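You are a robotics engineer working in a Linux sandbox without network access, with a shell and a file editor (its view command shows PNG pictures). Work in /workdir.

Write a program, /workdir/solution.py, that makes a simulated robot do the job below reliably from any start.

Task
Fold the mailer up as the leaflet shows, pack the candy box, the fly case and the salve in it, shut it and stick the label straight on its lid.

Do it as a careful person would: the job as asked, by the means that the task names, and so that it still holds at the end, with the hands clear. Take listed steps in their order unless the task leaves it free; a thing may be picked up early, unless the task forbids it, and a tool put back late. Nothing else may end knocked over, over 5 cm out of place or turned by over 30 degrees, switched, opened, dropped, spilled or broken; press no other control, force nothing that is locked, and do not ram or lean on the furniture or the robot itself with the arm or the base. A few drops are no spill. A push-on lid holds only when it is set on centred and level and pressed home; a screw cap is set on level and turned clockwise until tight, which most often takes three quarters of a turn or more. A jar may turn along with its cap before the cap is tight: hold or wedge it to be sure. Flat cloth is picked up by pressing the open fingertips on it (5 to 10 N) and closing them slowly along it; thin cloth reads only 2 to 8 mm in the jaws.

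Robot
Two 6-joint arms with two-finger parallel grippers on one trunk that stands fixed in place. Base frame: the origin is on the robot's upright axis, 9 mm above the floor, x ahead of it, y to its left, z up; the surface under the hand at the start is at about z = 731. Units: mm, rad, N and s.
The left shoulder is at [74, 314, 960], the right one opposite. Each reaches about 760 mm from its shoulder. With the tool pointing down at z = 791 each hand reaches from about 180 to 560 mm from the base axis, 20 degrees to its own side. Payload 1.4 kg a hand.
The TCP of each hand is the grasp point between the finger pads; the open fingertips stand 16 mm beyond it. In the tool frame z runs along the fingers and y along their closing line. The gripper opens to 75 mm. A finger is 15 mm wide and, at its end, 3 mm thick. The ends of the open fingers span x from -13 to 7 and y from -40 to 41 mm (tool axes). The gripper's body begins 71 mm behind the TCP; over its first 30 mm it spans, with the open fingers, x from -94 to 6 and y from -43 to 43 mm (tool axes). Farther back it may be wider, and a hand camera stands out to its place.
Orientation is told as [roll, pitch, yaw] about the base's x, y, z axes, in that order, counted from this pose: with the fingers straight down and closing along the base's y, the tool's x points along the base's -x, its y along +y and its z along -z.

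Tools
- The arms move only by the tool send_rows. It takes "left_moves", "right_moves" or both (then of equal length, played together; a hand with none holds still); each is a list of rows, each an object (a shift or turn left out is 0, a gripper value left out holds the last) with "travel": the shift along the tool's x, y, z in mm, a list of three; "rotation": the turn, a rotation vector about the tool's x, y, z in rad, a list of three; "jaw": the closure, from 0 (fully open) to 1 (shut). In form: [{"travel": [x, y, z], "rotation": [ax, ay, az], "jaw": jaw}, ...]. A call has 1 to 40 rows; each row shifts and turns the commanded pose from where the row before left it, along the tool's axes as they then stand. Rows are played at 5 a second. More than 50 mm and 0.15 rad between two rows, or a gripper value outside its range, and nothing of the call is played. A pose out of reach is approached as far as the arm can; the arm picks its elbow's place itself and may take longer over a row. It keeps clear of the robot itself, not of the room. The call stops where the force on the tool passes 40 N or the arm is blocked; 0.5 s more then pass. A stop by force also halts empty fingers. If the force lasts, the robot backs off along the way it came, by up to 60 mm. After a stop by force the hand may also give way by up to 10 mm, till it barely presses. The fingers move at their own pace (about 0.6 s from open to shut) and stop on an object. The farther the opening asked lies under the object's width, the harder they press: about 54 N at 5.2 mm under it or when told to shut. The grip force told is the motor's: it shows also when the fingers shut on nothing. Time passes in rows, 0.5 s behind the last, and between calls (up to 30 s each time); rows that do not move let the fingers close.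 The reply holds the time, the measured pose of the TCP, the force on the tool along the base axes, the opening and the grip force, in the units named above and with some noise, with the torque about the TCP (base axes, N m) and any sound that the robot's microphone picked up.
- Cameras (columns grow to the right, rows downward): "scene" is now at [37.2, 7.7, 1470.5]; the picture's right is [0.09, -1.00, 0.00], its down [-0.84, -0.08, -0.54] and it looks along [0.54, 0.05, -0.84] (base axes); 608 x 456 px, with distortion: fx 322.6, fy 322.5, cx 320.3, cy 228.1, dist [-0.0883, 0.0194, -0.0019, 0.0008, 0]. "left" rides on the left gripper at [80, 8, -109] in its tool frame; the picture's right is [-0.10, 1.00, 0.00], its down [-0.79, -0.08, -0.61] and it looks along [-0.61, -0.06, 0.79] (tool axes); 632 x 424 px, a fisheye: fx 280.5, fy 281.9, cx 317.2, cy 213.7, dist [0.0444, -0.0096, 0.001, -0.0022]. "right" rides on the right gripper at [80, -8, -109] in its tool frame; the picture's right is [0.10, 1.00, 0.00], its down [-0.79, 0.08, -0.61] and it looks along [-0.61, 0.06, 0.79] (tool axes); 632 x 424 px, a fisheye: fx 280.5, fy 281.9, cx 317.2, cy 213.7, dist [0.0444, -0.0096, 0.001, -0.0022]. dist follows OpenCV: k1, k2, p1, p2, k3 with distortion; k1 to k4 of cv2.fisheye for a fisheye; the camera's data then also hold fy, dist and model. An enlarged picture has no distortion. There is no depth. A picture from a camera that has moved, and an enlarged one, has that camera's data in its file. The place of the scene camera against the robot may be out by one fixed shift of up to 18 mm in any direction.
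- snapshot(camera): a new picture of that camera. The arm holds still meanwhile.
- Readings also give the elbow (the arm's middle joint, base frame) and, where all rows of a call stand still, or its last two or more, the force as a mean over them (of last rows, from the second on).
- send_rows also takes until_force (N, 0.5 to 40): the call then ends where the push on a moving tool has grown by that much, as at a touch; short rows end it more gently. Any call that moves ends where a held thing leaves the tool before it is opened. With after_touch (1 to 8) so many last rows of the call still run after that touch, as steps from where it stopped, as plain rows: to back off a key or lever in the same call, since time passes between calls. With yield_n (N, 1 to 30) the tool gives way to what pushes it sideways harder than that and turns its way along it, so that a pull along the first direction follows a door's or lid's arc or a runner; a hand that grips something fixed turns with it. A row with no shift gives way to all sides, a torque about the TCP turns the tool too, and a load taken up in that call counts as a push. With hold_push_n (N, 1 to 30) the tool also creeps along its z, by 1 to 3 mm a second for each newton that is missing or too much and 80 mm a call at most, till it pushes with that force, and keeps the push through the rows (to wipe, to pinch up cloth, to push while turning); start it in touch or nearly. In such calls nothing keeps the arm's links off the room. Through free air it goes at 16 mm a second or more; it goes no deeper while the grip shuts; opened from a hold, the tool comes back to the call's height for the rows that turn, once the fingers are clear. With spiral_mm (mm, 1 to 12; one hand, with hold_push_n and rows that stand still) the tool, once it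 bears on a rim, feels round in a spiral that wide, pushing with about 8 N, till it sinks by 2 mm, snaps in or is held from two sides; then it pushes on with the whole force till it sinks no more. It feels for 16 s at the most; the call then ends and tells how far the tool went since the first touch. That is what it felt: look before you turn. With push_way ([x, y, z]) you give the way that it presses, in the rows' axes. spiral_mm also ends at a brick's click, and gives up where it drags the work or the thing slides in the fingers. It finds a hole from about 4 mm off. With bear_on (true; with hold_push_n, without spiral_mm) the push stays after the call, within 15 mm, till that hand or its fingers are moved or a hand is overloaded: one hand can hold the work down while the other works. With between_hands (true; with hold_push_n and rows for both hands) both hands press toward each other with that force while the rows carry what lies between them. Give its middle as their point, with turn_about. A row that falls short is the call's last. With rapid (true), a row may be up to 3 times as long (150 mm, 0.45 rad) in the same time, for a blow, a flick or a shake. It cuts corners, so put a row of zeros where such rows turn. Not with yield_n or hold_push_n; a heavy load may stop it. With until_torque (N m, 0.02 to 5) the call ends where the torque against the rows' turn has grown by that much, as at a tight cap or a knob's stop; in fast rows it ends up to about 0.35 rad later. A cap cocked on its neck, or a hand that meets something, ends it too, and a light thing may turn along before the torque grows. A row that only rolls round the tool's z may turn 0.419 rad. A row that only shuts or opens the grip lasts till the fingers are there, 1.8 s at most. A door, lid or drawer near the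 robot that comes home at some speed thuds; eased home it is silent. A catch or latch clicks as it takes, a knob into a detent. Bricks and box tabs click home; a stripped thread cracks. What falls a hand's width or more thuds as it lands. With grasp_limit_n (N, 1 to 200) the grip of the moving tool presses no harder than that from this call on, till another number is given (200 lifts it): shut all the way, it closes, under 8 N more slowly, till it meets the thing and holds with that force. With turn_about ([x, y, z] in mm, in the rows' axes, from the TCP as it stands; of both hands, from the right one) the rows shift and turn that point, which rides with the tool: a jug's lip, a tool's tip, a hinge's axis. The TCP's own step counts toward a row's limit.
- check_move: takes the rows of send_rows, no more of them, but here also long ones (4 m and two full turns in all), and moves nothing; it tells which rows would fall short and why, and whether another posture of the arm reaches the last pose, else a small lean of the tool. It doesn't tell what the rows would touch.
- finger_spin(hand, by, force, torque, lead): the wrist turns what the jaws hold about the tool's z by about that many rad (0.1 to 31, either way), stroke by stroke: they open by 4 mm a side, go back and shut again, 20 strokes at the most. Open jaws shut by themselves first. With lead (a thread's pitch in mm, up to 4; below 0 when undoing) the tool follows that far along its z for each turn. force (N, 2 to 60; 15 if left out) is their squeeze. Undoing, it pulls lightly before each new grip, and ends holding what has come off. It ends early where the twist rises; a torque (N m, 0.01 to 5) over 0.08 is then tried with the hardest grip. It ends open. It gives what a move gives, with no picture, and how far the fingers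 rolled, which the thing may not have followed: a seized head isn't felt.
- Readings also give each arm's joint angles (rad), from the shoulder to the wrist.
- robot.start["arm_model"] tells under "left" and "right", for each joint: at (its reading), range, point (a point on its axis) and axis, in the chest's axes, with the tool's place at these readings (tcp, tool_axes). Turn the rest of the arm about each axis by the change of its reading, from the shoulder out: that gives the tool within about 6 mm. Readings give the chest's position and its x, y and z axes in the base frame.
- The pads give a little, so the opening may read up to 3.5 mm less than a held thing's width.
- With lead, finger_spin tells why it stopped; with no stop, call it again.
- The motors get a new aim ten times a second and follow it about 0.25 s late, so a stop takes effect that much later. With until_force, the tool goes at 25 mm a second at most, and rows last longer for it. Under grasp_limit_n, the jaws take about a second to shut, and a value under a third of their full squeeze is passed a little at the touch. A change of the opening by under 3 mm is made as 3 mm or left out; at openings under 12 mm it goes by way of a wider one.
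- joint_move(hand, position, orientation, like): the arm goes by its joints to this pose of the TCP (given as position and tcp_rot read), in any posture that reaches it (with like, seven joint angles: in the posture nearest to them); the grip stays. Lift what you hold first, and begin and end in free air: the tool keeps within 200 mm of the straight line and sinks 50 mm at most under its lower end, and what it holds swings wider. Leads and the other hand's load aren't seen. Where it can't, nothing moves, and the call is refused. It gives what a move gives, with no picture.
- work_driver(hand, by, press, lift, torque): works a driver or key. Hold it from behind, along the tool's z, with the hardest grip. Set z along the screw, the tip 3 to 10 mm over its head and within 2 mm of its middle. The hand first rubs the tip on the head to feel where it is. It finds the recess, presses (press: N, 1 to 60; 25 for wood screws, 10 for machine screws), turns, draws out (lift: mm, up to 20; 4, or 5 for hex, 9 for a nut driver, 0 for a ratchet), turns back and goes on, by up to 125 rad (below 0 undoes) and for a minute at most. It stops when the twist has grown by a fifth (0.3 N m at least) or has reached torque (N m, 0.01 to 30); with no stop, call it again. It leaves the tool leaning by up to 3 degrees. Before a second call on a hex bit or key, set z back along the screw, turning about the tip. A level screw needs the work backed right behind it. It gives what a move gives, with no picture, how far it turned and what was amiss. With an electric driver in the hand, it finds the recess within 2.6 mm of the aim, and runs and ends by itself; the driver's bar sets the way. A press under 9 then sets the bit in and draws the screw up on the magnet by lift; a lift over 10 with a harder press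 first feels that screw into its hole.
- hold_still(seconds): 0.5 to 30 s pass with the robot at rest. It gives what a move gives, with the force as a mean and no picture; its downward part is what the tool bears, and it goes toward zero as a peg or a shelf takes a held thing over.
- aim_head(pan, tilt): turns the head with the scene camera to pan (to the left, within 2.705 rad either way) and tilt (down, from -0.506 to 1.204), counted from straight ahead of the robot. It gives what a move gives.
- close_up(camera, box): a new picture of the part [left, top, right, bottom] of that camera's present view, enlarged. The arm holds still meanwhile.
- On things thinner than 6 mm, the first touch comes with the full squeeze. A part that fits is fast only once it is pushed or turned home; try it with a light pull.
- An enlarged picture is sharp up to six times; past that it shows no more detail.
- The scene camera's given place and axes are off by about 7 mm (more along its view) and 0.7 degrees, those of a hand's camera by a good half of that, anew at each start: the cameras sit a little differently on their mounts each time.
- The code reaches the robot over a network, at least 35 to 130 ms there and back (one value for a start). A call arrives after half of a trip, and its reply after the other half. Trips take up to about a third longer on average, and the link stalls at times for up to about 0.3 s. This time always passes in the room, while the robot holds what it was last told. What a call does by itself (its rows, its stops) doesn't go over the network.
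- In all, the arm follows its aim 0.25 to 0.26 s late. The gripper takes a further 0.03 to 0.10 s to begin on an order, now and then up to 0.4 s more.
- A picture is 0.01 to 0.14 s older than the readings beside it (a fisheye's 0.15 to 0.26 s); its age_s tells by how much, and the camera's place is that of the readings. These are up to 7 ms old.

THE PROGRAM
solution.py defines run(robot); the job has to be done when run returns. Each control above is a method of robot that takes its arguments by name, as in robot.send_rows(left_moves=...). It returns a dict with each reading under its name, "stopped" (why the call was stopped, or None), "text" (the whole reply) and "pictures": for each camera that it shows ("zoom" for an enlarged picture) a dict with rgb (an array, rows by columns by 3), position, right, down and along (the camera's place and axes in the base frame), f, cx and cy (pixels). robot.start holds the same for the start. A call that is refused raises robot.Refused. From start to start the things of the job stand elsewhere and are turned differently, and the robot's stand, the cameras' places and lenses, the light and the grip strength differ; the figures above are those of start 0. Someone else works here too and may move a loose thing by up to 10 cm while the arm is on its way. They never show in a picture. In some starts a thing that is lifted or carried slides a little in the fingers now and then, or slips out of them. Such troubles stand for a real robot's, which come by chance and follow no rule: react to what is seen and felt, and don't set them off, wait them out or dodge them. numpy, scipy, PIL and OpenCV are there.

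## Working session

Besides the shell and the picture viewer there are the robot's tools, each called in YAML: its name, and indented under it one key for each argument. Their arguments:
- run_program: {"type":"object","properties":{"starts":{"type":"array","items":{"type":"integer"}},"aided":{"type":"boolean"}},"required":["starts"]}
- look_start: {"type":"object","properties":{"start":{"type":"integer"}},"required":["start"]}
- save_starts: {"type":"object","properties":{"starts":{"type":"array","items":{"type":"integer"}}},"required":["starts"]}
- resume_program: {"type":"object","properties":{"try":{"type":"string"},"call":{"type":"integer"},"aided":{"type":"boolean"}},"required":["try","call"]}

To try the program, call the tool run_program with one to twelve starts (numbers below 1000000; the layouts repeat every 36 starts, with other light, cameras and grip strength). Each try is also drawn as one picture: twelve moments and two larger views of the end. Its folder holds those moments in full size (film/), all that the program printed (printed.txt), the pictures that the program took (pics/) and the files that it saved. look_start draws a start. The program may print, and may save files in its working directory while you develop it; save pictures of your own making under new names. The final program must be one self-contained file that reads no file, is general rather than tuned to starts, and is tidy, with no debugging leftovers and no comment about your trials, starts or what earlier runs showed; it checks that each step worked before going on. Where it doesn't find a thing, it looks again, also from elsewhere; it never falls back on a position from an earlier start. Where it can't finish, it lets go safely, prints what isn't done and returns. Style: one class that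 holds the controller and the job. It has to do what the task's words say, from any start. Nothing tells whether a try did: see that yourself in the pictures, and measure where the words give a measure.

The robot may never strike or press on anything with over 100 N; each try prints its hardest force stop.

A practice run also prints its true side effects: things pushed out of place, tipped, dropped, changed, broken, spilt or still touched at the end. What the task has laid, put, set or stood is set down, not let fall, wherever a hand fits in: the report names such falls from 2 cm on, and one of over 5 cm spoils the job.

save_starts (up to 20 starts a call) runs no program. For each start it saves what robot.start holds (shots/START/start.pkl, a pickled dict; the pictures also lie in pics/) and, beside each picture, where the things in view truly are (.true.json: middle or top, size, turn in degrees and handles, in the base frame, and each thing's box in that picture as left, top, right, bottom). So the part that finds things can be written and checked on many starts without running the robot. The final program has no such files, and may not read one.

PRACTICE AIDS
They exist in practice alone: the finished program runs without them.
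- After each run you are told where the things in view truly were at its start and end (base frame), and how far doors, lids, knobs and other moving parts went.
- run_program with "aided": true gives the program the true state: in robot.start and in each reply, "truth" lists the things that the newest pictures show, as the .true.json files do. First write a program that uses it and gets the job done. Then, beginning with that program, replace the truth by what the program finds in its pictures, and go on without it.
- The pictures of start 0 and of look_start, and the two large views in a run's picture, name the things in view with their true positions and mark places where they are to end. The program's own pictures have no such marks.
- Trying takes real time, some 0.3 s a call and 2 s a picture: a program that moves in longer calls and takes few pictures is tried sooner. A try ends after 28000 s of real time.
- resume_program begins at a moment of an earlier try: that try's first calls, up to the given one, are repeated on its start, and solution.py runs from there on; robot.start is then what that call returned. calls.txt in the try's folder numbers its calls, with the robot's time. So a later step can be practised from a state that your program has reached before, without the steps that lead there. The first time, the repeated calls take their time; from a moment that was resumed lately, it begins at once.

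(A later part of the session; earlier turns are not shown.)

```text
truly, parts that move: mailer back wall turns from 90 (shut) to 0 (open) degrees: -0 at the start, -0.1 to 154.3 on the way, 91.3 at the end; mailer front wall turns from 90 (shut) to 0 (open) degrees: 0 at the start, 0 to 148.4 on the way, 89.1 at the end; mailer right outer wall turns from 90 (shut) to 0 (open) degrees: -0 at the start, -0 to 90.5 on the way, 89.5 at the end; mailer right back ear turns from 90 (shut) to 0 (open) degrees: 0 at the start, -50.8 to 144.2 on the way, 89.5 at the end; mailer right front ear turns from 90 (shut) to 0 (open) degrees: -0 at the start, -34.1 to 162.2 on the way, 89.4 at the end; mailer right wall top turns from 90 (shut) to 0 (open) degrees: -0 at the start, -0 to 93.4 on the way, 86.7 at the end; mailer left outer wall turns from 90 (shut) to 0 (open) degrees: -0 at the start, -0 to 90.5 on the way, 89.5 at the end; mailer lid turns from 90 (shut) to 0 (open) degrees: -0 at the start, -4.2 to 91.4 on the way, 91.4 at the end

start 13: the program ran to its end; ended at 1251 s after 730 calls; force stops 0; side effects: none; picture: runs/090_start13/film.png
truly, at the start (base frame, mm): mailer middle [385.0, 66.0, 739.0], turned -61.0 degrees; candy box middle [485.0, 464.0, 746.0], turned -112.0 degrees; mailer inside top [388.0, 68.0, 740.0], turned -61.0 degrees; fly case middle [376.0, 481.0, 746.0], turned -34.0 degrees; salve middle [328.0, 358.0, 746.0], turned 35.0 degrees; label middle [622.0, -206.0, 813.0], turned -53.0 degrees; mailer right front ear middle [371.0, -70.0, 739.0], turned to -0.0 degrees (shut 90.0, open 0.0); mailer right inner wall middle [476.0, -96.0, 739.0], turned to -0.0 degrees (shut 90.0, open 0.0); mailer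 right wall top middle [460.0, -69.0, 739.0], turned to -0.0 degrees (shut 90.0, open 0.0); mailer right outer wall middle [445.0, -41.0, 739.0], turned to -0.0 degrees (shut 90.0, open 0.0); label feeder middle [659.0, -178.0, 775.0], turned -53.0 degrees; mailer left inner wall middle [294.0, 229.0, 739.0], turned to -0.0 degrees (shut 90.0, open 0.0)
truly, at the end (base frame, mm): mailer middle [437.0, 43.0, 739.0], turned -89.0 degrees; candy box middle [443.0, 14.0, 749.0], turned 90.0 degrees; fly case middle [440.0, 42.0, 766.0], turned -89.0 degrees; label middle [437.0, 21.0, 796.0], turned -89.0 degrees; mailer left wall top middle [434.0, 134.0, 797.0], turned to 83.8 degrees (shut 90.0, open 0.0); mailer left front ear middle [405.0, 133.0, 767.0], turned to 89.4 degrees (shut 90.0, open 0.0); mailer left outer wall middle [434.0, 137.0, 768.0], turned to 89.5 degrees (shut 90.0, open 0.0); mailer left inner wall middle [435.0, 130.0, 769.0], turned to 95.4 degrees (shut 90.0, open 0.0); mailer left lid wing middle [436.0, 124.0, 774.0], turned to 94.5 degrees (shut 90.0, open 0.0)
truly, parts that move: mailer right front ear turns from 90 (shut) to 0 (open) degrees: -0 at the start, -34.9 to 163.4 on the way, 89.4 at the end; mailer right inner wall turns from 90 (shut) to 0 (open) degrees: -0 at the start, -6 to 110.3 on the way, 89.3 at the end; mailer right wall top turns from 90 (shut) to 0 (open) degrees: -0 at the start, -0 to 108.4 on the way, 90 at the end; mailer right outer wall turns from 90 (shut) to 0 (open) degrees: -0 at the start, -0 to 90.4 on the way, 89.5 at the end; mailer left inner wall turns from 90 (shut) to 0 (open) degrees: -0 at the start, -0 to 135 on the way, 95.4 at the end; mailer left wall top turns from 90 (shut) to 0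 (open) degrees: -0 at the start, -0 to 95.2 on the way, 83.8 at the end; mailer left outer wall turns from 90 (shut) to 0 (open) degrees: -0 at the start, -0 to 90.5 on the way, 89.5 at the end; mailer left back ear turns from 90 (shut) to 0 (open) degrees: 0 at the start, -16.9 to 154.8 on the way, 89.5 at the end

start 15: the program ran to its end; ended at 1360 s after 802 calls; force stops 0; side effects: none; picture: runs/090_start15/film.png
truly, at the start (base frame, mm): mailer middle [463.0, 20.0, 734.0], turned -108.0 degrees; candy box middle [434.0, 415.0, 741.0], turned 169.0 degrees; mailer inside top [467.0, 19.0, 736.0], turned -108.0 degrees; fly case middle [387.0, 235.0, 741.0], turned 173.0 degrees; salve middle [477.0, 297.0, 741.0], turned 90.0 degrees; label middle [585.0, -271.0, 808.0], turned -93.0 degrees; mailer right front ear middle [353.0, -63.0, 734.0], turned to -0.0 degrees (shut 90.0, open 0.0); mailer right outer wall middle [425.0, -97.0, 734.0], turned to -0.0 degrees (shut 90.0, open 0.0); mailer right wall top middle [416.0, -128.0, 734.0], turned to -0.0 degrees (shut 90.0, open 0.0); mailer right inner wall middle [406.0, -157.0, 734.0], turned to -0.0 degrees (shut 90.0, open 0.0); mailer front wall middle [386.0, 44.0, 734.0], turned to 0.0 degrees (shut 90.0, open 0.0); mailer right back ear middle [504.0, -111.0, 734.0], turned to 0.0 degrees (shut 90.0, open 0.0); mailer back wall middle [540.0, -5.0, 734.0], turned to -0.0 degrees (shut 90.0, open 0.0); mailer left front ear middle [422.0, 151.0, 734.0], turned to -0.0 degrees (shut 90.0, open 0.0); mailer right lid wing middle [583.0, -127.0, 734.0], turned to 0.0 degrees (shut 90.0, open 0.0); mailer left outer wall middle [500.0, 137.0, 734.0], turned to -0.0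 degrees (shut 90.0, open 0.0)
truly, at the end (base frame, mm): mailer middle [430.0, 48.0, 734.0], turned -92.0 degrees; candy box middle [441.0, 20.0, 744.0], turned 89.0 degrees; fly case middle [434.0, 46.0, 761.0], turned 91.0 degrees; label middle [428.0, 24.0, 792.0], turned -92.0 degrees; mailer left wall top middle [433.0, 138.0, 793.0], turned to 85.6 degrees (shut 90.0, open 0.0); mailer left front ear middle [404.0, 139.0, 762.0], turned to 89.4 degrees (shut 90.0, open 0.0); mailer left outer wall middle [433.0, 141.0, 764.0], turned to 89.5 degrees (shut 90.0, open 0.0); mailer left inner wall middle [433.0, 134.0, 765.0], turned to 93.7 degrees (shut 90.0, open 0.0); mailer left lid wing middle [434.0, 127.0, 769.0], turned to 96.4 degrees (shut 90.0, open 0.0); mailer front wall middle [378.0, 50.0, 763.0], turned to 89.3 degrees (shut 90.0, open 0.0); mailer tuck flap middle [381.0, 50.0, 762.0], turned to 88.1 degrees (shut 90.0, open 0.0); mailer lid middle [430.0, 48.0, 790.0], turned to 91.5 degrees (shut 90.0, open 0.0)
truly, parts that move: mailer right front ear turns from 90 (shut) to 0 (open) degrees: -0 at the start, -67.9 to 160.2 on the way, 89.4 at the end; mailer right outer wall turns from 90 (shut) to 0 (open) degrees: -0 at the start, -0 to 90.5 on the way, 89.5 at the end; mailer right wall top turns from 90 (shut) to 0 (open) degrees: -0 at the start, -0 to 94.3 on the way, 87.3 at the end; mailer right inner wall turns from 90 (shut) to 0 (open) degrees: -0 at the start, -0 to 132.3 on the way, 91.9 at the end; mailer front wall turns from 90 (shut) to 0 (open) degrees: 0 at the start, 0 to 157.9 on the way, 89.3 at the end; mailer right back ear turns from 90 (shut) to 0 (open) degrees: 0 at the start, -33.2 to 171.9 on the way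, 89.5 at the end; mailer back wall turns from 90 (shut) to 0 (open) degrees: -0 at the start, -0.2 to 149.5 on the way, 91.2 at the end; mailer left front ear turns from 90 (shut) to 0 (open) degrees: -0 at the start, -67.9 to 159.3 on the way, 89.4 at the end
```

```bash
cd /workdir && ls && cat c1.py
```

```text
a.png
all.py
an1.py
an2.py
an3.py
an4.py
an5.py
b.png
base.py
c1.py
c2.py
c3.py
c4.py
cal_all.pkl
card.py
ctl.py
data29.pkl
dev.py
dry.py
e.py
e1.py
ev.py
geo.py
job.py
last.sh
lay.pkl
lg.sh
m0.png
m1.png
m2.png
mk.py
mkdata.py
mont.py
o1.txt
o2.txt
off.py
old
pics
rect.py
runs
sh.py
shots
solution.py
start0
sub.py
summ.py
t.py
t2.py
things.py
top.py
tr.py
track.py
tt.py
vis.py
FRICTION_LAG = np.array([4.5, 13, 9, 10, 8, 8]) / 1000
STIFFNESS = np.array([80, 80, 80, 10, 10, 10.0])
ELBOW_UP = np.array([0, 0.8, 1.4, 0.9, 1.5, 0])
ERROR_SPREAD = np.array([[20, 20, 20, .02, .02, .03], [.01, .02, .02, .04, .04, .08], [0, .001, .002, .006, .006, 0],
                         [0, 0, 0, .004, .004, .002], [4, 4, 4, .01, .01, .01]])
SIDE = {"left": 1, "right": -1}
OTHER = {"left": "right", "right": "left"}
PARK = {h: frame([240, SIDE[h] * 400, 1000], DOWN) for h in HANDS}
UP = np.array([0, 0, 1.0])
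END = (0, 0, TIP)
FLAT_END = (0, -3, TIP)
CORNER = (7, 0, TIP)
FAR_TIP = (7, 22, TIP)
FINGERTIPS = [[6.5, -39.3, TIP], [6.5, 39.3, TIP]]
# Views of the flat blank for a hand's camera: tilt and place.
VIEWS = [((0, 0, 0), (-50, 30, 170)), ((-35, 20, 10), (-60, 100, 130)), ((-10, 42, 0), (-60, 150, 125)),
         ((15, 35, 25), (-130, 80, 125)), ((20, 0, 30), (-160, 0, 125)), ((45, 10, 5), (-60, -20, 125)),
         ((60, -8, -8), (-10, 130, 125)), ((90, 28, 0), (-30, 170, 125)), ((90, 10, 30), (-110, 60, 125)),
         ((130, 25, 15), (-20, 90, 140))]
MIDDLE = (38.6, 0, 0)
# Small panels, on which a fingertip has the best hold of the flat blank.
SPOTS = np.array([(x, s * y, 0) for x, y in ((-78, 112), (0, 128), (78, 112), (165, 105)) for s in (1, -1)])
SLIDE_TILTS = [(50, 25, 12), (10, 22, 8), (90, 15, 20), (10, 10, 0), (-30, 10, 0), (120, 12, 12), (-45, 8, 20)]
CLAMP_TILT = (0, 0, 50)
DAB_TILT = (90, 45, 5)
SHUT = {"lid": 90, "tuck": 90}
LABEL_PLACE = (0, -20, 60)
GRIP = frame([-4, 0, 3], turn([0, 1, 0], -10) @ DOWN) @ frame([-7, 0, -TIP])
# The roll of a side: the outer and the inner wall's angles, how far up the finger bears, the opening, the lean.
ROLL = [(60, 35, 38, 54, 15), (80, 45, 38, 62, 15), (92, 55, 40, 72, 15), (92, 80, 43, 72, 18), (92, 86, 44, 54, 18),
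        (92, 100, 45, 54, 15), (92, 120, 46, 48, 10), (91, 135, 46, 40, 5), (90, 150, 46, 30, 0)]
# What each part of the work asks of the mailer's place: the room that card and hands take up round it (as balls),
# the least x and y for the arms' reach, and the best heading.
FOR_BLANK = (np.vstack([np.c_[RIM[::6], np.zeros(len(RIM[::6]))],
                        [(67, 269, 82, 20), (57, 301, 146, 20), (144, 215, 235, 13), (125, 268, 255, 13), (85, 160, 55, 20),
                         (-125, -190, 80, 25), (49, -155, 53, 20), (181, -181, 59, 13), (249, -211, 89, 13), (97, -216, 114, 13),
                         (-46, 270, 106, 20), (-216, 166, 74, 20)]]), (440, -20), 0)
FOR_RIGHT = (np.vstack([string((-110, -150, 10), (70, -190, 10), 25, 3),
                        [(0, -110, 0, 25), (55, 95, 0, 0), (65, 130, 120, 0), (16, 150, 111, 20), (101, -64, 103, 13),
                         (136, -123, 237, 36), (-195, 100, 100, 20)]]), (435, 40), 8)
FOR_EARS = (np.vstack([string((-40, -225, 10), (40, -215, 10), 20, 2), [(40, -268, 82, 20), (-160, -215, 90, 20)], FOR_RIGHT[0][:6]]), (420, 0), 8)
FOR_LEFT = (np.array([(102, 217, 194, 13), (65, 303, 149, 20), (63, 275, 128, 20), (80, 130, 110, 10), (-60, -115, 95, 15),
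                      (55, 95, 0, 0), (55, -95, 0, 0), (-55, -95, 0, 0), (55, -130, 90, 0), (-195, -100, 100, 20)]), (425, -20), 4)
# The things to pack: the width across the grip, and where each is to lie in the mailer.
GOODS = {"candy box": (48, (12, -26, 1.5)), "salve": (49, (12, 43, 1.5)), "fly case": (36, (10, 0, 18.5))}


def lean(yaw=0.0, left=0.0, ahead=0.0):
    """Tool axes: fingers down, turned by yaw, then swung to point to the left and ahead (degrees)."""
    return turn([1, 0, 0], left) @ turn([0, 1, 0], -ahead) @ turn(UP, yaw) @ DOWN


def heading(T):
    return float(np.degrees(np.arctan2(T[1, 0], T[0, 0])))


def steps(a, b, step=15):
    return np.linspace(a, b, 2 + int(abs(b - a) / step))[1:]


def polar(hinge, angle, r, off=0.0):
    """(outward, up) of a point r along a flap at this angle, off behind its inner face."""
    c, s = np.cos(np.radians(angle)), np.sin(np.radians(angle))
    return hinge + r * c + off * s, 1.5 + r * s - off * c


def rolled(outer, angle, r, off=0.0):
    """A point r along a side's inner wall that stands at this angle on the raised outer wall, off behind it."""
    return np.array([0, *np.add(polar(93.3, outer, 62), polar(0, angle, r, off))]) - (0, 0, 3)


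def row(start, end):
    step = inv(start) @ end
    return {"travel": step[:3, 3].tolist(), "rotation": rotvec(step).tolist()}


def drawn_back(pose, distance):
    """The tool's frame, moved off half upward and half along the fingers."""
    return frame(distance * unit(UP - pose[:3, 2])) @ pose


class Packer:
    """Leads the two soft arms and does the job with them. A step that cannot be done raises RuntimeError."""

    def __init__(self, robot):
        self.robot = robot
        self.state = robot.start
        self.arm = {h: arm_model(robot.start, h) for h in HANDS}
        self.sent = {h: self.reading(h) for h in HANDS}
        self.lag = dict.fromkeys(HANDS, FRICTION_LAG)
        self.stay()
        self.adrift = True
        self.clicks = 0
        self.level = self.box = self.work = np.eye(4)
        self.scene = self.table = self.leaflet = self.feeder = None
        self.folds = dict.fromkeys(NAMES[1:], 0.0)
        self.locked = set()
        self.packing, self.packed = False, []

    # The arms

    def reading(self, hand):
        R = Rot.from_euler("xyz", self.state[hand + "_tcp_rot"]).as_matrix()
        return frame(self.state[hand + "_position"], R @ DOWN)

    def motors(self, hand):
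        return inverse(self.arm[hand], self.reading(hand), np.array(self.state[hand + "_joint angles"])[JOINTS])[0]

    def tool(self, hand):
        push = -np.array(self.state[hand + "_wrist_force"]) * self.push[hand].any()
        return true_tool(self.arm[hand], self.motors(hand), push)

    def opening(self, hand):
        return self.state[hand + "_gripper_width"]

    def solve(self, hand, goal, q, push=None):
        """Motor angles that bring the real tool to goal, and the miss in mm."""
        arm = self.arm[hand]
        for _ in range(4):
            before = q
            q, miss = inverse(arm, goal @ inv(true_tool(arm, q, push)) @ forward(arm, q)[0], q)
            if np.abs(q - before).max() < 0.02:
                break
        return q, miss

    def reaches(self, hand, path):
        """Whether the robot would take the hand through these frames without falling short."""
        q, aims = self.q[hand], [self.sent[hand]]
        for goal in path:
            q = self.solve(hand, goal, q)[0]
            aims.append(forward(self.arm[hand], q)[0])
        return "every row is in reach" in self.robot.check_move(**{hand + "_moves": list(map(row, aims, aims[1:]))})["text"]

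    def move(self, paths, speed=150, jaw=None, push=None, rest=0, **options):
        """Lead the hands along their lists of frames, together. push: the forces (N, work frame) to end each leg with."""
        paths = {h: p if isinstance(p, list) else [p] for h, p in paths.items()}
        jaw, push = jaw or {}, push or {}
        legs = max([len(p) for p in paths.values()] + [1])
        for h in [*jaw, *push]:
            paths.setdefault(h, [self.goal[h]] * legs)
        forces = {h: np.broadcast_to(push.get(h, (0, 0, 0)), (legs, 3)) @ self.work[:3, :3].T for h in paths}
        plan = {h: [] for h in paths}
        for leg in range(legs):
            gaps = [inv(self.goal[h]) @ path[leg] for h, path in paths.items()]
            count = 1 + int(max(max(np.linalg.norm(D[:3, 3]) / (speed / 5),
                                    np.linalg.norm(rotvec(D)) / min(0.13, speed / 400)) for D in gaps))
            for h, path in paths.items():
                first, force = self.goal[h], self.push[h]
                for t in np.arange(1, count + 1) / count:
                    self.goal[h] = between(first, path[leg], t)
                    self.push[h] = force + t * (forces[h][leg] - force)
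                    q = self.solve(h, self.goal[h], self.q[h], self.push[h])[0]
                    self.way[h] = np.clip(self.way[h] + (q - self.q[h]) / 0.003, -1, 1)
                    self.trim[h] *= np.exp(-np.abs(q - self.q[h]) / 0.05)
                    self.q[h] = q
                    plan[h].append(self.aim(h))
        self.play(plan, jaw, rest, **options)

    def aim(self, hand):
        """The pose to command so that the motors come to self.q, against friction and the wanted push."""
        arm, q = self.arm[hand], self.q[hand]
        give = forward(arm, q)[1][:3].T @ self.push[hand] / 1000 / STIFFNESS
        return forward(arm, np.clip(q + self.lag[hand] * self.way[hand] + self.trim[hand] + give, *arm["range"].T))[0]

    def play(self, plan, jaw, rest=0, **options):
        """Send the rows that lead through the planned poses; go on after a slip or a row that falls a little short."""
        count = len(next(iter(plan.values()))) + rest
        poses = [{h: plan[h][min(k, len(plan[h]) - 1)] if h in plan else self.sent[h] for h in HANDS} for k in range(count)]
        hands, breaks = list(plan), 0
        while poses:
            rows, trail = {h: [] for h in hands}, []
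            for index, aims in enumerate(poses):
                gaps = [inv(self.sent[h]) @ aims[h] for h in hands]
                parts = 1 + int(max(max(np.linalg.norm(D[:3, 3]) / 49, np.linalg.norm(rotvec(D)) / 0.148) for D in gaps))
                for left in range(parts, 0, -1):
                    before, self.sent = self.sent, {h: between(self.sent[h], aims[h], 1 / left) for h in HANDS}
                    trail.append((index, self.sent))
                    for h in hands:
                        rows[h].append(row(before[h], self.sent[h]))
            for h, opening in jaw.items():
                rows[h][0]["jaw"] = float(np.clip(1 - opening / 75, 0, 1))
            try:
                self.state = self.robot.send_rows(**{h + "_moves": r[:40] for h, r in rows.items()}, **options)
            except self.robot.Refused as refusal:
                self.state = {**self.state, "stopped": str(refusal), "text": ""}
            self.clicks += "heard: click" in self.state["text"]
            stop = self.state["stopped"] or ""
            why = stop or "".join(re.findall(r".*out of reach.*", self.state["text"]))
            played = min(int(re.search(r"row (\d+)|$", why).group(1) or 40), len(trail))
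            index, self.sent = trail[played - 1]
            if stop:
                self.sent = {h: self.reading(h) for h in HANDS}
            if why:
                self.adrift, hands, breaks = True, HANDS, breaks + 1
                short = int(re.search(r"short by (\d+)|$", why).group(1) or 99)
                if breaks > 40 or short > 30 and "left the tool" not in stop:
                    self.stay()
                    raise RuntimeError("a move was cut short: " + why)
            poses = poses[index + (not stop):]

    def stay(self):
        """Drop what was planned, and go on from where the arms are."""
        self.q = {h: self.motors(h) for h in HANDS}
        self.goal = {h: true_tool(self.arm[h], self.q[h]) for h in HANDS}
        self.way, self.trim, self.push = ({h: np.zeros(n) for h in HANDS} for n in (6, 6, 3))

    def settle(self, hand):
        """Take out what friction has left between the goal and the tool, in free air."""
        for _ in range(4):
            if np.linalg.norm(self.tool(hand)[:3, 3] - self.goal[hand][:3, 3]) < 1.2:
                return
            gap = self.q[hand] - self.motors(hand)
            back = (gap * self.way[hand] < 0) & (np.abs(gap) > 0.0015)
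            self.trim[hand] = np.where(back, 0, self.trim[hand] + 0.8 * gap)
            self.way[hand] = np.where(back, 0.8 * np.sign(gap), self.way[hand])
            self.play({hand: [self.aim(hand)]}, {})

    def anchor(self):
        """A stop leaves the commanded poses unknown; in free air, a move by the joints fixes them again."""
        for h in HANDS if self.adrift else ():
            pose = self.aim(h)
            angles = Rot.from_matrix(pose[:3, :3] @ DOWN).as_euler("xyz")
            self.state = self.robot.joint_move(hand=h, position=pose[:3, 3].tolist(), orientation=angles.tolist(),
                                               like=self.state[h + "_joint angles"])
            self.sent[h] = pose
        self.adrift = False

    def wait(self, seconds):
        self.state = self.robot.hold_still(seconds=seconds)
        self.clicks += "heard: click" in self.state["text"]

    def let_go(self):
        self.move({}, jaw={h: min(self.opening(h) + 15, 75) for h in HANDS}, grasp_limit_n=200)

    def withdraw(self, *hands):
        """Take the hands up from the work and out of the head's view."""
        away = [h for h in hands or HANDS if not np.allclose(self.goal[h], PARK[h], atol=0.01)]
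        rise = {h: max(self.box[2, 3] + 120 - self.goal[h][2, 3], 20) for h in away}
        if away:
            self.move({h: [frame(10 * UP) @ self.goal[h], drawn_back(self.goal[h], rise[h]), PARK[h]] for h in away}, 220)

    def pose(self, hand, point, tilt=(0, 0, 0), tip=END):
        """The tool's frame with its point tip at a point of the work frame; tilt is yaw, inward and ahead.

        All three are written for the left hand and mirrored for the right."""
        s = SIDE[hand]
        return (self.work @ frame(np.multiply(point, [1, s, 1]), lean(-s * tilt[0], -s * tilt[1], tilt[2]))
                @ frame(np.multiply(tip, [-1, -s, -1])))

    def tip(self, hand, tip=END):
        mirror = [1, SIDE[hand], 1]
        return put(inv(self.work) @ self.tool(hand), np.multiply(tip, mirror)) * mirror

    def go(self, hand, points, tilt=(0, 0, 0), tip=END, speed=120, push=(0, 0, 0), jaw=None, rest=0, **options):
        points = np.atleast_2d(points)
        poses = [self.pose(hand, p, t, tip) for p, t in zip(points, np.broadcast_to(tilt, points.shape))]
        self.move({hand: poses}, speed, None if jaw is None else {hand: jaw},
                  {hand: np.multiply(push, [1, SIDE[hand], 1])}, rest, **options)

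    def come(self, hand, points, tilt=(0, 0, 0), tip=END, jaw=0):
        """Come in fast to the first point, and more slowly through the others."""
        self.go(hand, points[0], tilt, tip, 220, jaw=jaw)
        self.go(hand, points[1:], tilt, tip)

    def press(self, hand, x, y, tilt, force=20):
        """Come down on the card and pin it to the table with the fingertips."""
        above = (x, y, 0) + 110 * unit(UP - lean(0, -tilt[1], tilt[2])[:, 2])
        self.come(hand, [above, (x, y, 30), (x, y, 15)], tilt)
        self.pin(hand, x, y, tilt, force)

    def pin(self, hand, x, y, tilt, force=20):
        self.go(hand, [(x, y, z) for z in (5, 1.5, 1.5, 1.5)], tilt, speed=25, push=np.outer([0, 4, force / 2, force], -UP))

    def hold(self, hand, force=17):
        self.press(hand, -8, 33, (0, 17, 22), force)

    def sweep(self, hand, place, angles, tilt, force=0.0, speed=70, rest=0):
        """Lead the fingertips through place(angle) at tilt(angle), pushing along their way."""
        ahead = np.sign(angles[-1] - angles[0])
        pushes = [force * unit(place(a + ahead) - place(a)) for a in angles]
        self.go(hand, [place(a) for a in angles], [tilt(a) for a in angles], END, speed, pushes, rest=rest)

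    def give(self, hand, way):
        """How many mm a newton pushes the tool back along this way of the work frame."""
        lever = forward(self.arm[hand], self.q[hand])[1][:3].T @ self.work[:3, :3] @ np.multiply(way, [1, SIDE[hand], 1])
        return float(np.sum(lever**2 / STIFFNESS)) / 1000

    def rub(self, tracks, tilts):
        """Set the fingertips on something that lies on the table, and draw it along their tracks of points."""
        def poses(k, *heights):
            return {h: [self.pose(h, track[k] + z * UP, tilts[h]) for z in heights] for h, track in tracks.items()}
        forces, last = dict.fromkeys(tracks, 3.0), len(next(iter(tracks.values()))) - 1
        self.move(poses(0, 110, 14), 200, dict.fromkeys(tracks, 0))
        self.move(poses(0, 0), 25, push=dict.fromkeys(tracks, -3 * UP))
        for k in [*range(1, last + 1), last]:
            ways = {h: unit(track[k] - track[k - 1] + 1e-6) for h, track in tracks.items()}
            self.move(poses(k, 0), 60, push={h: forces[h] * ways[h] * [1, SIDE[h], 1] - 3 * UP for h in tracks})
            for h, track in tracks.items():
                forces[h] = np.clip(forces[h] + (track[k] - self.tip(h)) @ ways[h] / self.give(h, ways[h]), 0, 7)
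        self.move(poses(last, 4, 60), 150)

    def bend(self, hand, place, angles, tilt, force=3.0, most=9.0, way=None):
        """Lead the fingertips through place(angle) step by step, pushing as hard as it takes to keep up."""
        least = 0.7 * force
        for angle in angles:
            along = unit(way(angle) if way else place(angle + 1) - place(angle))
            for _ in range(4):
                self.go(hand, place(angle), tilt(angle), END, 70, force * along)
                lag, before = (place(angle) - self.tip(hand)) @ along, force
                force = np.clip(force + 0.8 * lag / self.give(hand, along), least, most)
                if lag < (3 if angle == angles[-1] else 5) or before == most:
                    break
```

```bash
cd /workdir && cat c3.py
```

```text
    # Folding the body

    def achieve(self, panel, least, expected, step, *arguments, tries=3):
        """Repeat a step, with a fresh look after each go, until a panel stands at this angle at least."""
        while self.angle(panel) < least:
            if not tries:
                raise RuntimeError(f"the mailer's {panel} stays at {self.angle(panel):.0f} degrees")
            tries -= 1
            self.attempt(expected, step, *arguments)

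    def attempt(self, expected, step, *arguments):
        """Do a step, clear the hands and see what has come of it; expected holds the folds that it is to change."""
        self.work = self.box
        try:
            step(*arguments)
        except RuntimeError:
            self.let_go()
        self.withdraw()
        self.anchor()
        self.survey(expected)

    def angle(self, panel):
        """A panel's fold; for an inner wall, the sum of the two folds above the outer wall."""
        return self.folds[panel] + (self.folds[panel.replace("inner", "top")] if "inner" in panel else 0)

    def on_inner(self, hand, r, off=0.0):
        outer = self.folds[hand + " outer"]
        return rolled(outer, outer + self.angle(hand + " inner"), r, off)

    def raise_inner(self, hand):
        """Lift a side's flat inner wall by rubbing up along its edge, then fold it over so that it stays upright."""
        hinge, length = 151.3, 62.2
        if self.folds["back"] > 50:
            self.hold(OTHER[hand])
        else:
            self.press(OTHER[hand], 0, 0, (60, 40, 5))
        self.go(hand, (-25, 220, 120), speed=220, jaw=0)
        if self.angle(hand + " inner") < 20:
            edge, angles = hinge + length, [10, 22, 36, 50]
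            self.go(hand, [(-25, edge + 5, 25), (-25, edge + 4.5, 6)], tip=FLAT_END, speed=80)
            self.go(hand, (-25, edge + 3.5, -0.5), tip=FLAT_END, speed=20, push=(0, 0, -1))
            self.go(hand, (-25, edge, -0.5), tip=FLAT_END, speed=6, push=(0, -7, 0))
            self.go(hand, [(-25, *polar(hinge, a, length, 2)) for a in angles], np.outer(angles, (0, -0.2, 0)), FLAT_END, 50,
                    [(0, *np.subtract(polar(0, a, -6.5, -min(2.5, a / 6)), (0, 1.5))) for a in angles], rest=8)
            self.go(hand, [(-25, *polar(hinge, 50, length + d, 2)) for d in (0, 20)], (0, -10, 0), FLAT_END, 60)
        angles = steps(70, 130)
        path = [(hinge + length + 8, 25), (hinge + length + 5, 5)]
        path += [(y, max(z - 16, 5)) for y, z in (polar(hinge, a, length, 3) for a in (20, 35, 50, 65))]
        path += [polar(hinge, a, length - 13, 3) for a in angles]
        push = [(0, 0, 0)] * 3 + [(0, -1.25, 0)] * 3 + [2.5 * turn([1, 0, 0], a)[:, 2] for a in angles]
        self.go(hand, [(-10, y, z) for y, z in path], (0, 0, 24), FLAT_END, 70, push, rest=17)
        self.go(hand, (-25, 190, 100), (0, 0, 24))

    def crease_wall(self, end):
        """Pin the front (-1) or back (1) wall and tip the base up by the raised inner wall, to start that crease."""
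        grip = self.on_inner("left", 34) + (-17, -2, 0)
        pin, leans, most = ((80, 40, 5), (-8, -15, -22, -29), 55) if end < 0 else ((90, 40, 10), (50, 43, 36, 29), 48)

        def place(a):
            return put(across(51.5 * end, -a), grip)

        def tilt(a):
            return 0, 0, first - end * a

        def ease(ahead):
            poses = self.pose("left", grip, (0, 0, ahead)), self.pose("left", place(most) + (25 * end, 0, 0), (0, 0, ahead - end * most))
            return min(20, *(self.room("left", pose) for pose in poses))
        first = max(leans, key=ease)
        self.note('first', first, round(ease(first)))
        self.press("right", 72 * end, 0, pin)
        self.come("left", [grip + (-10, 20, 90), grip], tilt(0), jaw=55)
        self.go("left", grip, tilt(0), jaw=0, rest=3)
        self.sweep("left", place, steps(0, most, 8), tilt, 4, 60, 15)
        self.go("left", place(0.45 * most), tilt(0.45 * most), speed=60)
        self.go("right", [(72 * end, 0, 4), (55 * end, 10, 70)], pin, speed=60)
        self.go("left", [grip + 10 * UP, grip], [tilt(8), tilt(0)], speed=60)
        self.go("left", grip, tilt(0), jaw=50, rest=1)

    def bend_front(self):
        """Fold the front wall far over, so that it springs back to upright."""
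        def wall(a):
            (x1, z1), (x2, z2), t = polar(51.5, a, 57.5, 8), polar(51.5, a, 44, 5), np.clip((a - 55) / 25, 0, 1)
            return (1 - t) * np.array([-x1, 62, max(z1 - 12, 9)]) + t * np.array([-x2, 62, z2])

        def way(a):
            return turn([0, 1, 0], max(a, 55))[:, 2]
        tilt = (90, 25, 15)
        self.press("left", 28, 0, (25, 25, 8))
        self.come("right", [(-115, 90, 100), (-120, 62, 30), (-118, 62, 9)], tilt)
        self.bend("right", wall, steps(20, 80), lambda a: tilt, way=way)
        self.bend("right", wall, steps(80, 154), lambda a: tilt, 5, 12, way)
        self.wait(8)
        self.go("right", [wall(a) for a in steps(150, 60)] + [(-95, 62, 100)], tilt)

    @staticmethod
    def behind_lid(a, x=228, y=55):
        return put(across(51.5, a), (x, y, -np.interp(a, [20, 120], [22, 6])))

    @staticmethod
    def lid_tilt(a):
        return 0, 45, np.interp(a, [20, 60, 140], [32, 28, 0])

    def reach_behind_lid(self, hand):
        a = max(self.folds["back"] - 10, 15)
        place = self.behind_lid(a)
        self.come(hand, [(min(place[0], 60), 170, place[2] + 70), place + (0, 45, 40), place + (0, 45, 0), place], self.lid_tilt(a))
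        return a

    def leave_lid(self, hand, a, down_to):
        self.sweep(hand, self.behind_lid, steps(a, down_to), self.lid_tilt, speed=110)
        self.go(hand, self.behind_lid(down_to) + (0, 110, 30), self.lid_tilt(down_to))

    def lift_back(self):
        """Fold the back wall up, with the lid for a lever; first level the base, which the lid's weight may have tipped."""
        self.come("left", [(22, 25, 110), (28, 0, 30), (24, 3, 10)], (25, 25, 8))
        self.pin("left", 0, 20, (5, 8, 26))
        self.bend("right", self.behind_lid, steps(self.reach_behind_lid("right"), 81), self.lid_tilt, 1.5, 4)
        self.wait(3)
        self.leave_lid("right", 81, 36)

    def bend_back(self):
        """Fold the back wall far over; the last of it by a push on the wall itself, which spares the lid's crease."""
        grip, tilt, xs = self.on_inner("left", 34) + (-15, 0, 0), (0, 30, 5), np.array([190, 160, 130, 112, 100])
        self.come("left", [grip + (-25, 25, 90), grip], (0, 15, 20), jaw=50)
        self.go("left", grip, (0, 15, 20), jaw=0, rest=3)
        self.bend("right", self.behind_lid, steps(self.reach_behind_lid("right"), 136), self.lid_tilt, 1.5, 3)
        self.go("right", [self.behind_lid(134, x, 50) for x in xs], tilt, speed=50, push=np.outer(-320 / (xs - 51.5), UP))
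        self.bend("right", lambda a: self.behind_lid(a, 100, 50), [142, 153], lambda a: tilt, 7, 12, lambda a: (-0.3, 0, -1))
        self.wait(8)
        self.go("right", [self.behind_lid(134, x, 50) for x in (100, 130, 170, 228)], tilt, speed=80)
        self.leave_lid("right", 134, 78)
        self.go("left", grip, (0, 15, 20), jaw=50, rest=1)

    def fold_ear(self, hand, end):
        """Sweep the front (-1) or back (1) ear in, and far enough beyond for it to stay."""
        def arc(e):
            c, s = np.cos(np.radians(e)), np.sin(np.radians(e))
            return np.array([end * (53 - 37 * s + 5 * c), 90 + 37 * c + 10 * s, np.interp(e, [20, 70], [11, 20])])

        def tilt(e):
            if end > 0:
                return 120, np.interp(e, [0, 90], [35, 25]), np.interp(e, [0, 90], [27, 22])
            swung = np.interp(e, [50, 120], [1, 0]) if self.locked else 0
            return 90 + 38 * swung, 32 - 5 * swung, np.interp(e, [50, 110], [20, 3])
        wall = "back" if end > 0 else "front"
        out = max(-0.8 * self.folds[f"{hand} {wall} ear"], 0) + max(0.5 * (84 - self.folds[wall]), 0)
        way_in = [(20, 170, 120), (72 + out, 160, 75), (82 + out, 128, 11)] if end > 0 else [(-95 - out, 160, 110), (-75 - out, 128, 11)]
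        self.hold(OTHER[hand])
        self.come(hand, way_in, np.add(tilt(0), (0, 0, 0.6 * out * (end > 0))))
        self.bend(hand, arc, [0, 20, 40, 60], tilt, 1, 5)
        self.bend(hand, arc, np.linspace(83, 152 if self.locked else 155 + 4 * end, 4), tilt, 1.5, 5)
        self.wait(4)
        self.go(hand, [(6, 75, 24), (-2, 110, 30), (0, 125, 75)] if end > 0 else [(-6, 75, 24), (0, 75, 80), (0, 135, 95)], tilt(150))

    def nudge_walls(self, hand):
        """Push the front and back walls upright again, as folding the ears leans them outward."""
        self.press(OTHER[hand], -14, 33, (0, 17, 22), 14)
        self.reach_behind_lid(hand)
        self.go(hand, [self.behind_lid(a, 236, 58) for a in (82, 93)], (0, 45, 24), speed=60, push=(-0.7, 0, 0), rest=3)
        self.leave_lid(hand, 93, 78)
        tilt = (90, 35, 20)
        self.go(hand, (-40, 160, 170), tilt)
        self.go(hand, [(-80, 80, 100), (-76, 72, 42)], tilt)
        self.go(hand, (-53, 72, 42), tilt, speed=40, push=(2, 0, 0), rest=3)
        self.go(hand, [(-72, 72, 42), (-80, 100, 130)], tilt)

    def pull_side(self, hand):
        """Pull the outer wall upright by the inner one and hold it there, so that it stays half up."""
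        grip, outer = self.on_inner(hand, 38), self.folds[hand + " outer"]
        self.hold(OTHER[hand], 12)
        self.come(hand, [grip + (-30, 25, 90), grip], (0, 15, 20), jaw=50)
        self.go(hand, grip, (0, 15, 20), jaw=0, rest=3)
        self.bend(hand, lambda a: rolled(a, min(75 + a / 3, 90), 38), steps(outer, 94, 20), lambda a: (0, max(15 - a / 3, 0), 22), 3, 5)
        self.wait(4)
        self.go(hand, rolled(55, 80, 38), (0, 10, 22))
        self.go(hand, rolled(55, 80, 38), (0, 10, 22), jaw=30)
        self.go(hand, rolled(55, 80, 80), (0, 15, 25))

    def roll_side(self, hand):
        """With the open jaws astride the side, roll its inner wall over the ears and squeeze the two walls together."""
        start = self.on_inner(hand, 40, 14)
        self.hold(OTHER[hand], 12)
        self.come(hand, [start + (0, 20, 55), start], (0, 15, 28), (0, -27, TIP), 54)
        for outer, inner, r, jaw, inward in ROLL:
            self.go(hand, rolled(outer, outer + inner, r, 4), (0, inward, 28), (0, -jaw / 2, TIP), 50, jaw=jaw)
        self.go(hand, (0, 89.5, 18), (0, 0, 28), speed=30, jaw=0, rest=12)
        self.go(hand, [(0, 85, 20), (0, 80, 45), (0, 90, 80), (0, 150, 110)], (0, 5, 28), speed=60, jaw=75)

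    def crease_top(self, hand):
        """Push the arched side upright by its ridge and press the ridge flat, which starts its second crease."""
        def ridge(outer, r=63):
            return np.array([0, *polar(93.3, outer + 4, r)]) - 1.5 * UP
        outer = self.folds[hand + " outer"]
        self.hold(OTHER[hand], 12)
        self.come(hand, [ridge(outer - 5, 140), ridge(outer, 75)], (90, 35, 20))
        self.settle(hand)
        self.go(hand, ridge(outer), (90, 35, 20), speed=30, push=(0, -1, -1.5))
        self.go(hand, [ridge(a) for a in np.linspace(outer, 90, 4)[1:]], [(90, inward, 20) for inward in (32, 26, 20)],
                speed=30, push=[(0, -2.5, -2), (0, -2.5, -3), (0, -3, -4)])
        self.go(hand, (0, 89, 60), (90, 15, 20), speed=30, push=(0, -2, -10))
        self.withdraw(OTHER[hand])
        self.go(hand, (0, 89, 60), (90, -5, 20), speed=30, push=(0, -2.5, -15), rest=35)
        self.go(hand, [(0, 89, 61), (0, 105, 75), (0, 150, 110)], (90, 5, 20), speed=50)

    def seat_tab(self, hand):
        """Roll the side shut again and stroke it down between the fingers, till its tab finds the slot."""
        outer, tilt = self.folds[hand + " outer"], (0, 0, 28)
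        self.hold(OTHER[hand], 8)
        self.come(hand, [(-10, *polar(93.3, outer + 8, 120, 14)), (0, *polar(93.3, outer, 56, 11))], (0, 30, 28), (0, 30, TIP), 60)
        self.go(hand, [(0, *polar(93.3, a, 47, 2)) for a in steps(outer, 92)], (0, 30, 28), (0, 30, TIP), 50, (0, -2, 0))
        for z, jaw, inward in ((47, 50, 12), (35, 46, 5), (25, 36, 0), (22, 22, 0)):
            self.go(hand, (0, 92, z), (0, inward, 28), (0, jaw / 2, TIP), 40, jaw=jaw)
        self.go(hand, (0, 90, 32), tilt, speed=30, jaw=14, rest=2)
        for _ in range(3):
            self.go(hand, (0, 90, 40), tilt, speed=30, jaw=14)
            self.go(hand, (0, 90, 40), tilt, jaw=10, rest=3)
            self.go(hand, (0, 90, 14), tilt, speed=20, push=(0, 0, -3), rest=3)
            self.go(hand, (0, 90, 14), tilt, jaw=16, rest=3)
            self.go(hand, (0, 90, 40), tilt, speed=30)
            self.go(hand, (0, 90, 40), tilt, jaw=0, rest=5, grasp_limit_n=3)
            for force in (4, 8, 12, 16):
                if not self.clicks and self.tip(hand)[2] > 12:
                    self.go(hand, (0, 90, self.tip(hand)[2] - 4), tilt, speed=30, push=(0, 0, -force), rest=2)
            self.go(hand, (0, 90, self.tip(hand)[2]), tilt, speed=30, push=(0, 0, -1), rest=1)
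            self.go(hand, (0, 90, self.tip(hand)[2]), tilt, jaw=15, rest=2, grasp_limit_n=200)
            if self.clicks:
                break
        self.go(hand, (0, 88, 30), tilt, jaw=70, rest=3)
        self.go(hand, [(0, 88, 80), (0, 120, 110)], tilt)

    def press_top(self, hand):
        """Press a rolled side home from above."""
        self.come(hand, [(0, 120, 120), (0, 89, 72)], (90, 0, 20))
        self.settle(hand)
        for force in (2, 6, 12):
            self.go(hand, (0, 89, 60), (90, 0, 20), speed=30, push=(0, 0, -force), rest=2)
        self.go(hand, [(0, 89, 65), (0, 89, 90)], (90, 0, 20))

    def fold_side(self, hand):
        outer, top, inner = (f"{hand} {wall}" for wall in ("outer", "top", "inner"))
        self.achieve(inner, 50, {inner: 68}, self.raise_inner, hand)
        for end, ear in ((1, hand + " back ear"), (-1, hand + " front ear")):
            self.achieve(ear, 75, {ear: 90}, self.fold_ear, hand, end)
        if self.locked:
            self.place_box(FOR_RIGHT)
        else:
            self.attempt({}, self.nudge_walls, hand)
        self.achieve(outer, 35, {outer: 52, inner: 25}, self.pull_side, hand)
        self.clicks = 0
        self.achieve(inner, 68, {outer: 52, top: 32, inner: 74}, self.roll_side, hand)
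        for _ in range(4):
            if self.folds[outer] < 80:
                if min(self.folds["front"], self.folds["back"]) < 84:
                    self.attempt({}, self.nudge_walls, hand)
                self.attempt({outer: 52, top: 50, inner: 68}, self.crease_top, hand)
                self.clicks = 0
                self.attempt({outer: 90, top: 85, inner: 94}, self.seat_tab, hand)
            if self.folds[outer] > 80:
                self.attempt({outer: 90, top: 87, inner: 92}, self.press_top, hand)
                if self.clicks and self.folds[outer] > 80:
                    shut = ["front", "back", outer, top, inner, hand + " back ear", hand + " front ear"]
                    self.folds.update(dict.fromkeys(shut, 89.5))
                    self.locked.update(shut)
                    return
        raise RuntimeError(f"the tab of the mailer's {hand} side does not click")

    def fold_walls(self):
        self.achieve("left inner", 50, {"left inner": 68}, self.raise_inner, "left")
        self.achieve("front", 15, {"front": 25}, self.crease_wall, -1)
        self.achieve("back", 13, {"back": 20}, self.crease_wall, 1)
        front, back = ({wall: 87, f"left {wall} ear": -10, f"right {wall} ear": -10} for wall in ("front", "back"))
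        self.achieve("front", 60, front, self.bend_front)
        self.achieve("back", 30, {"back": 39}, self.lift_back)
        self.achieve("front", 82, front, self.bend_front)
        self.achieve("back", 83, back, self.bend_back)
```

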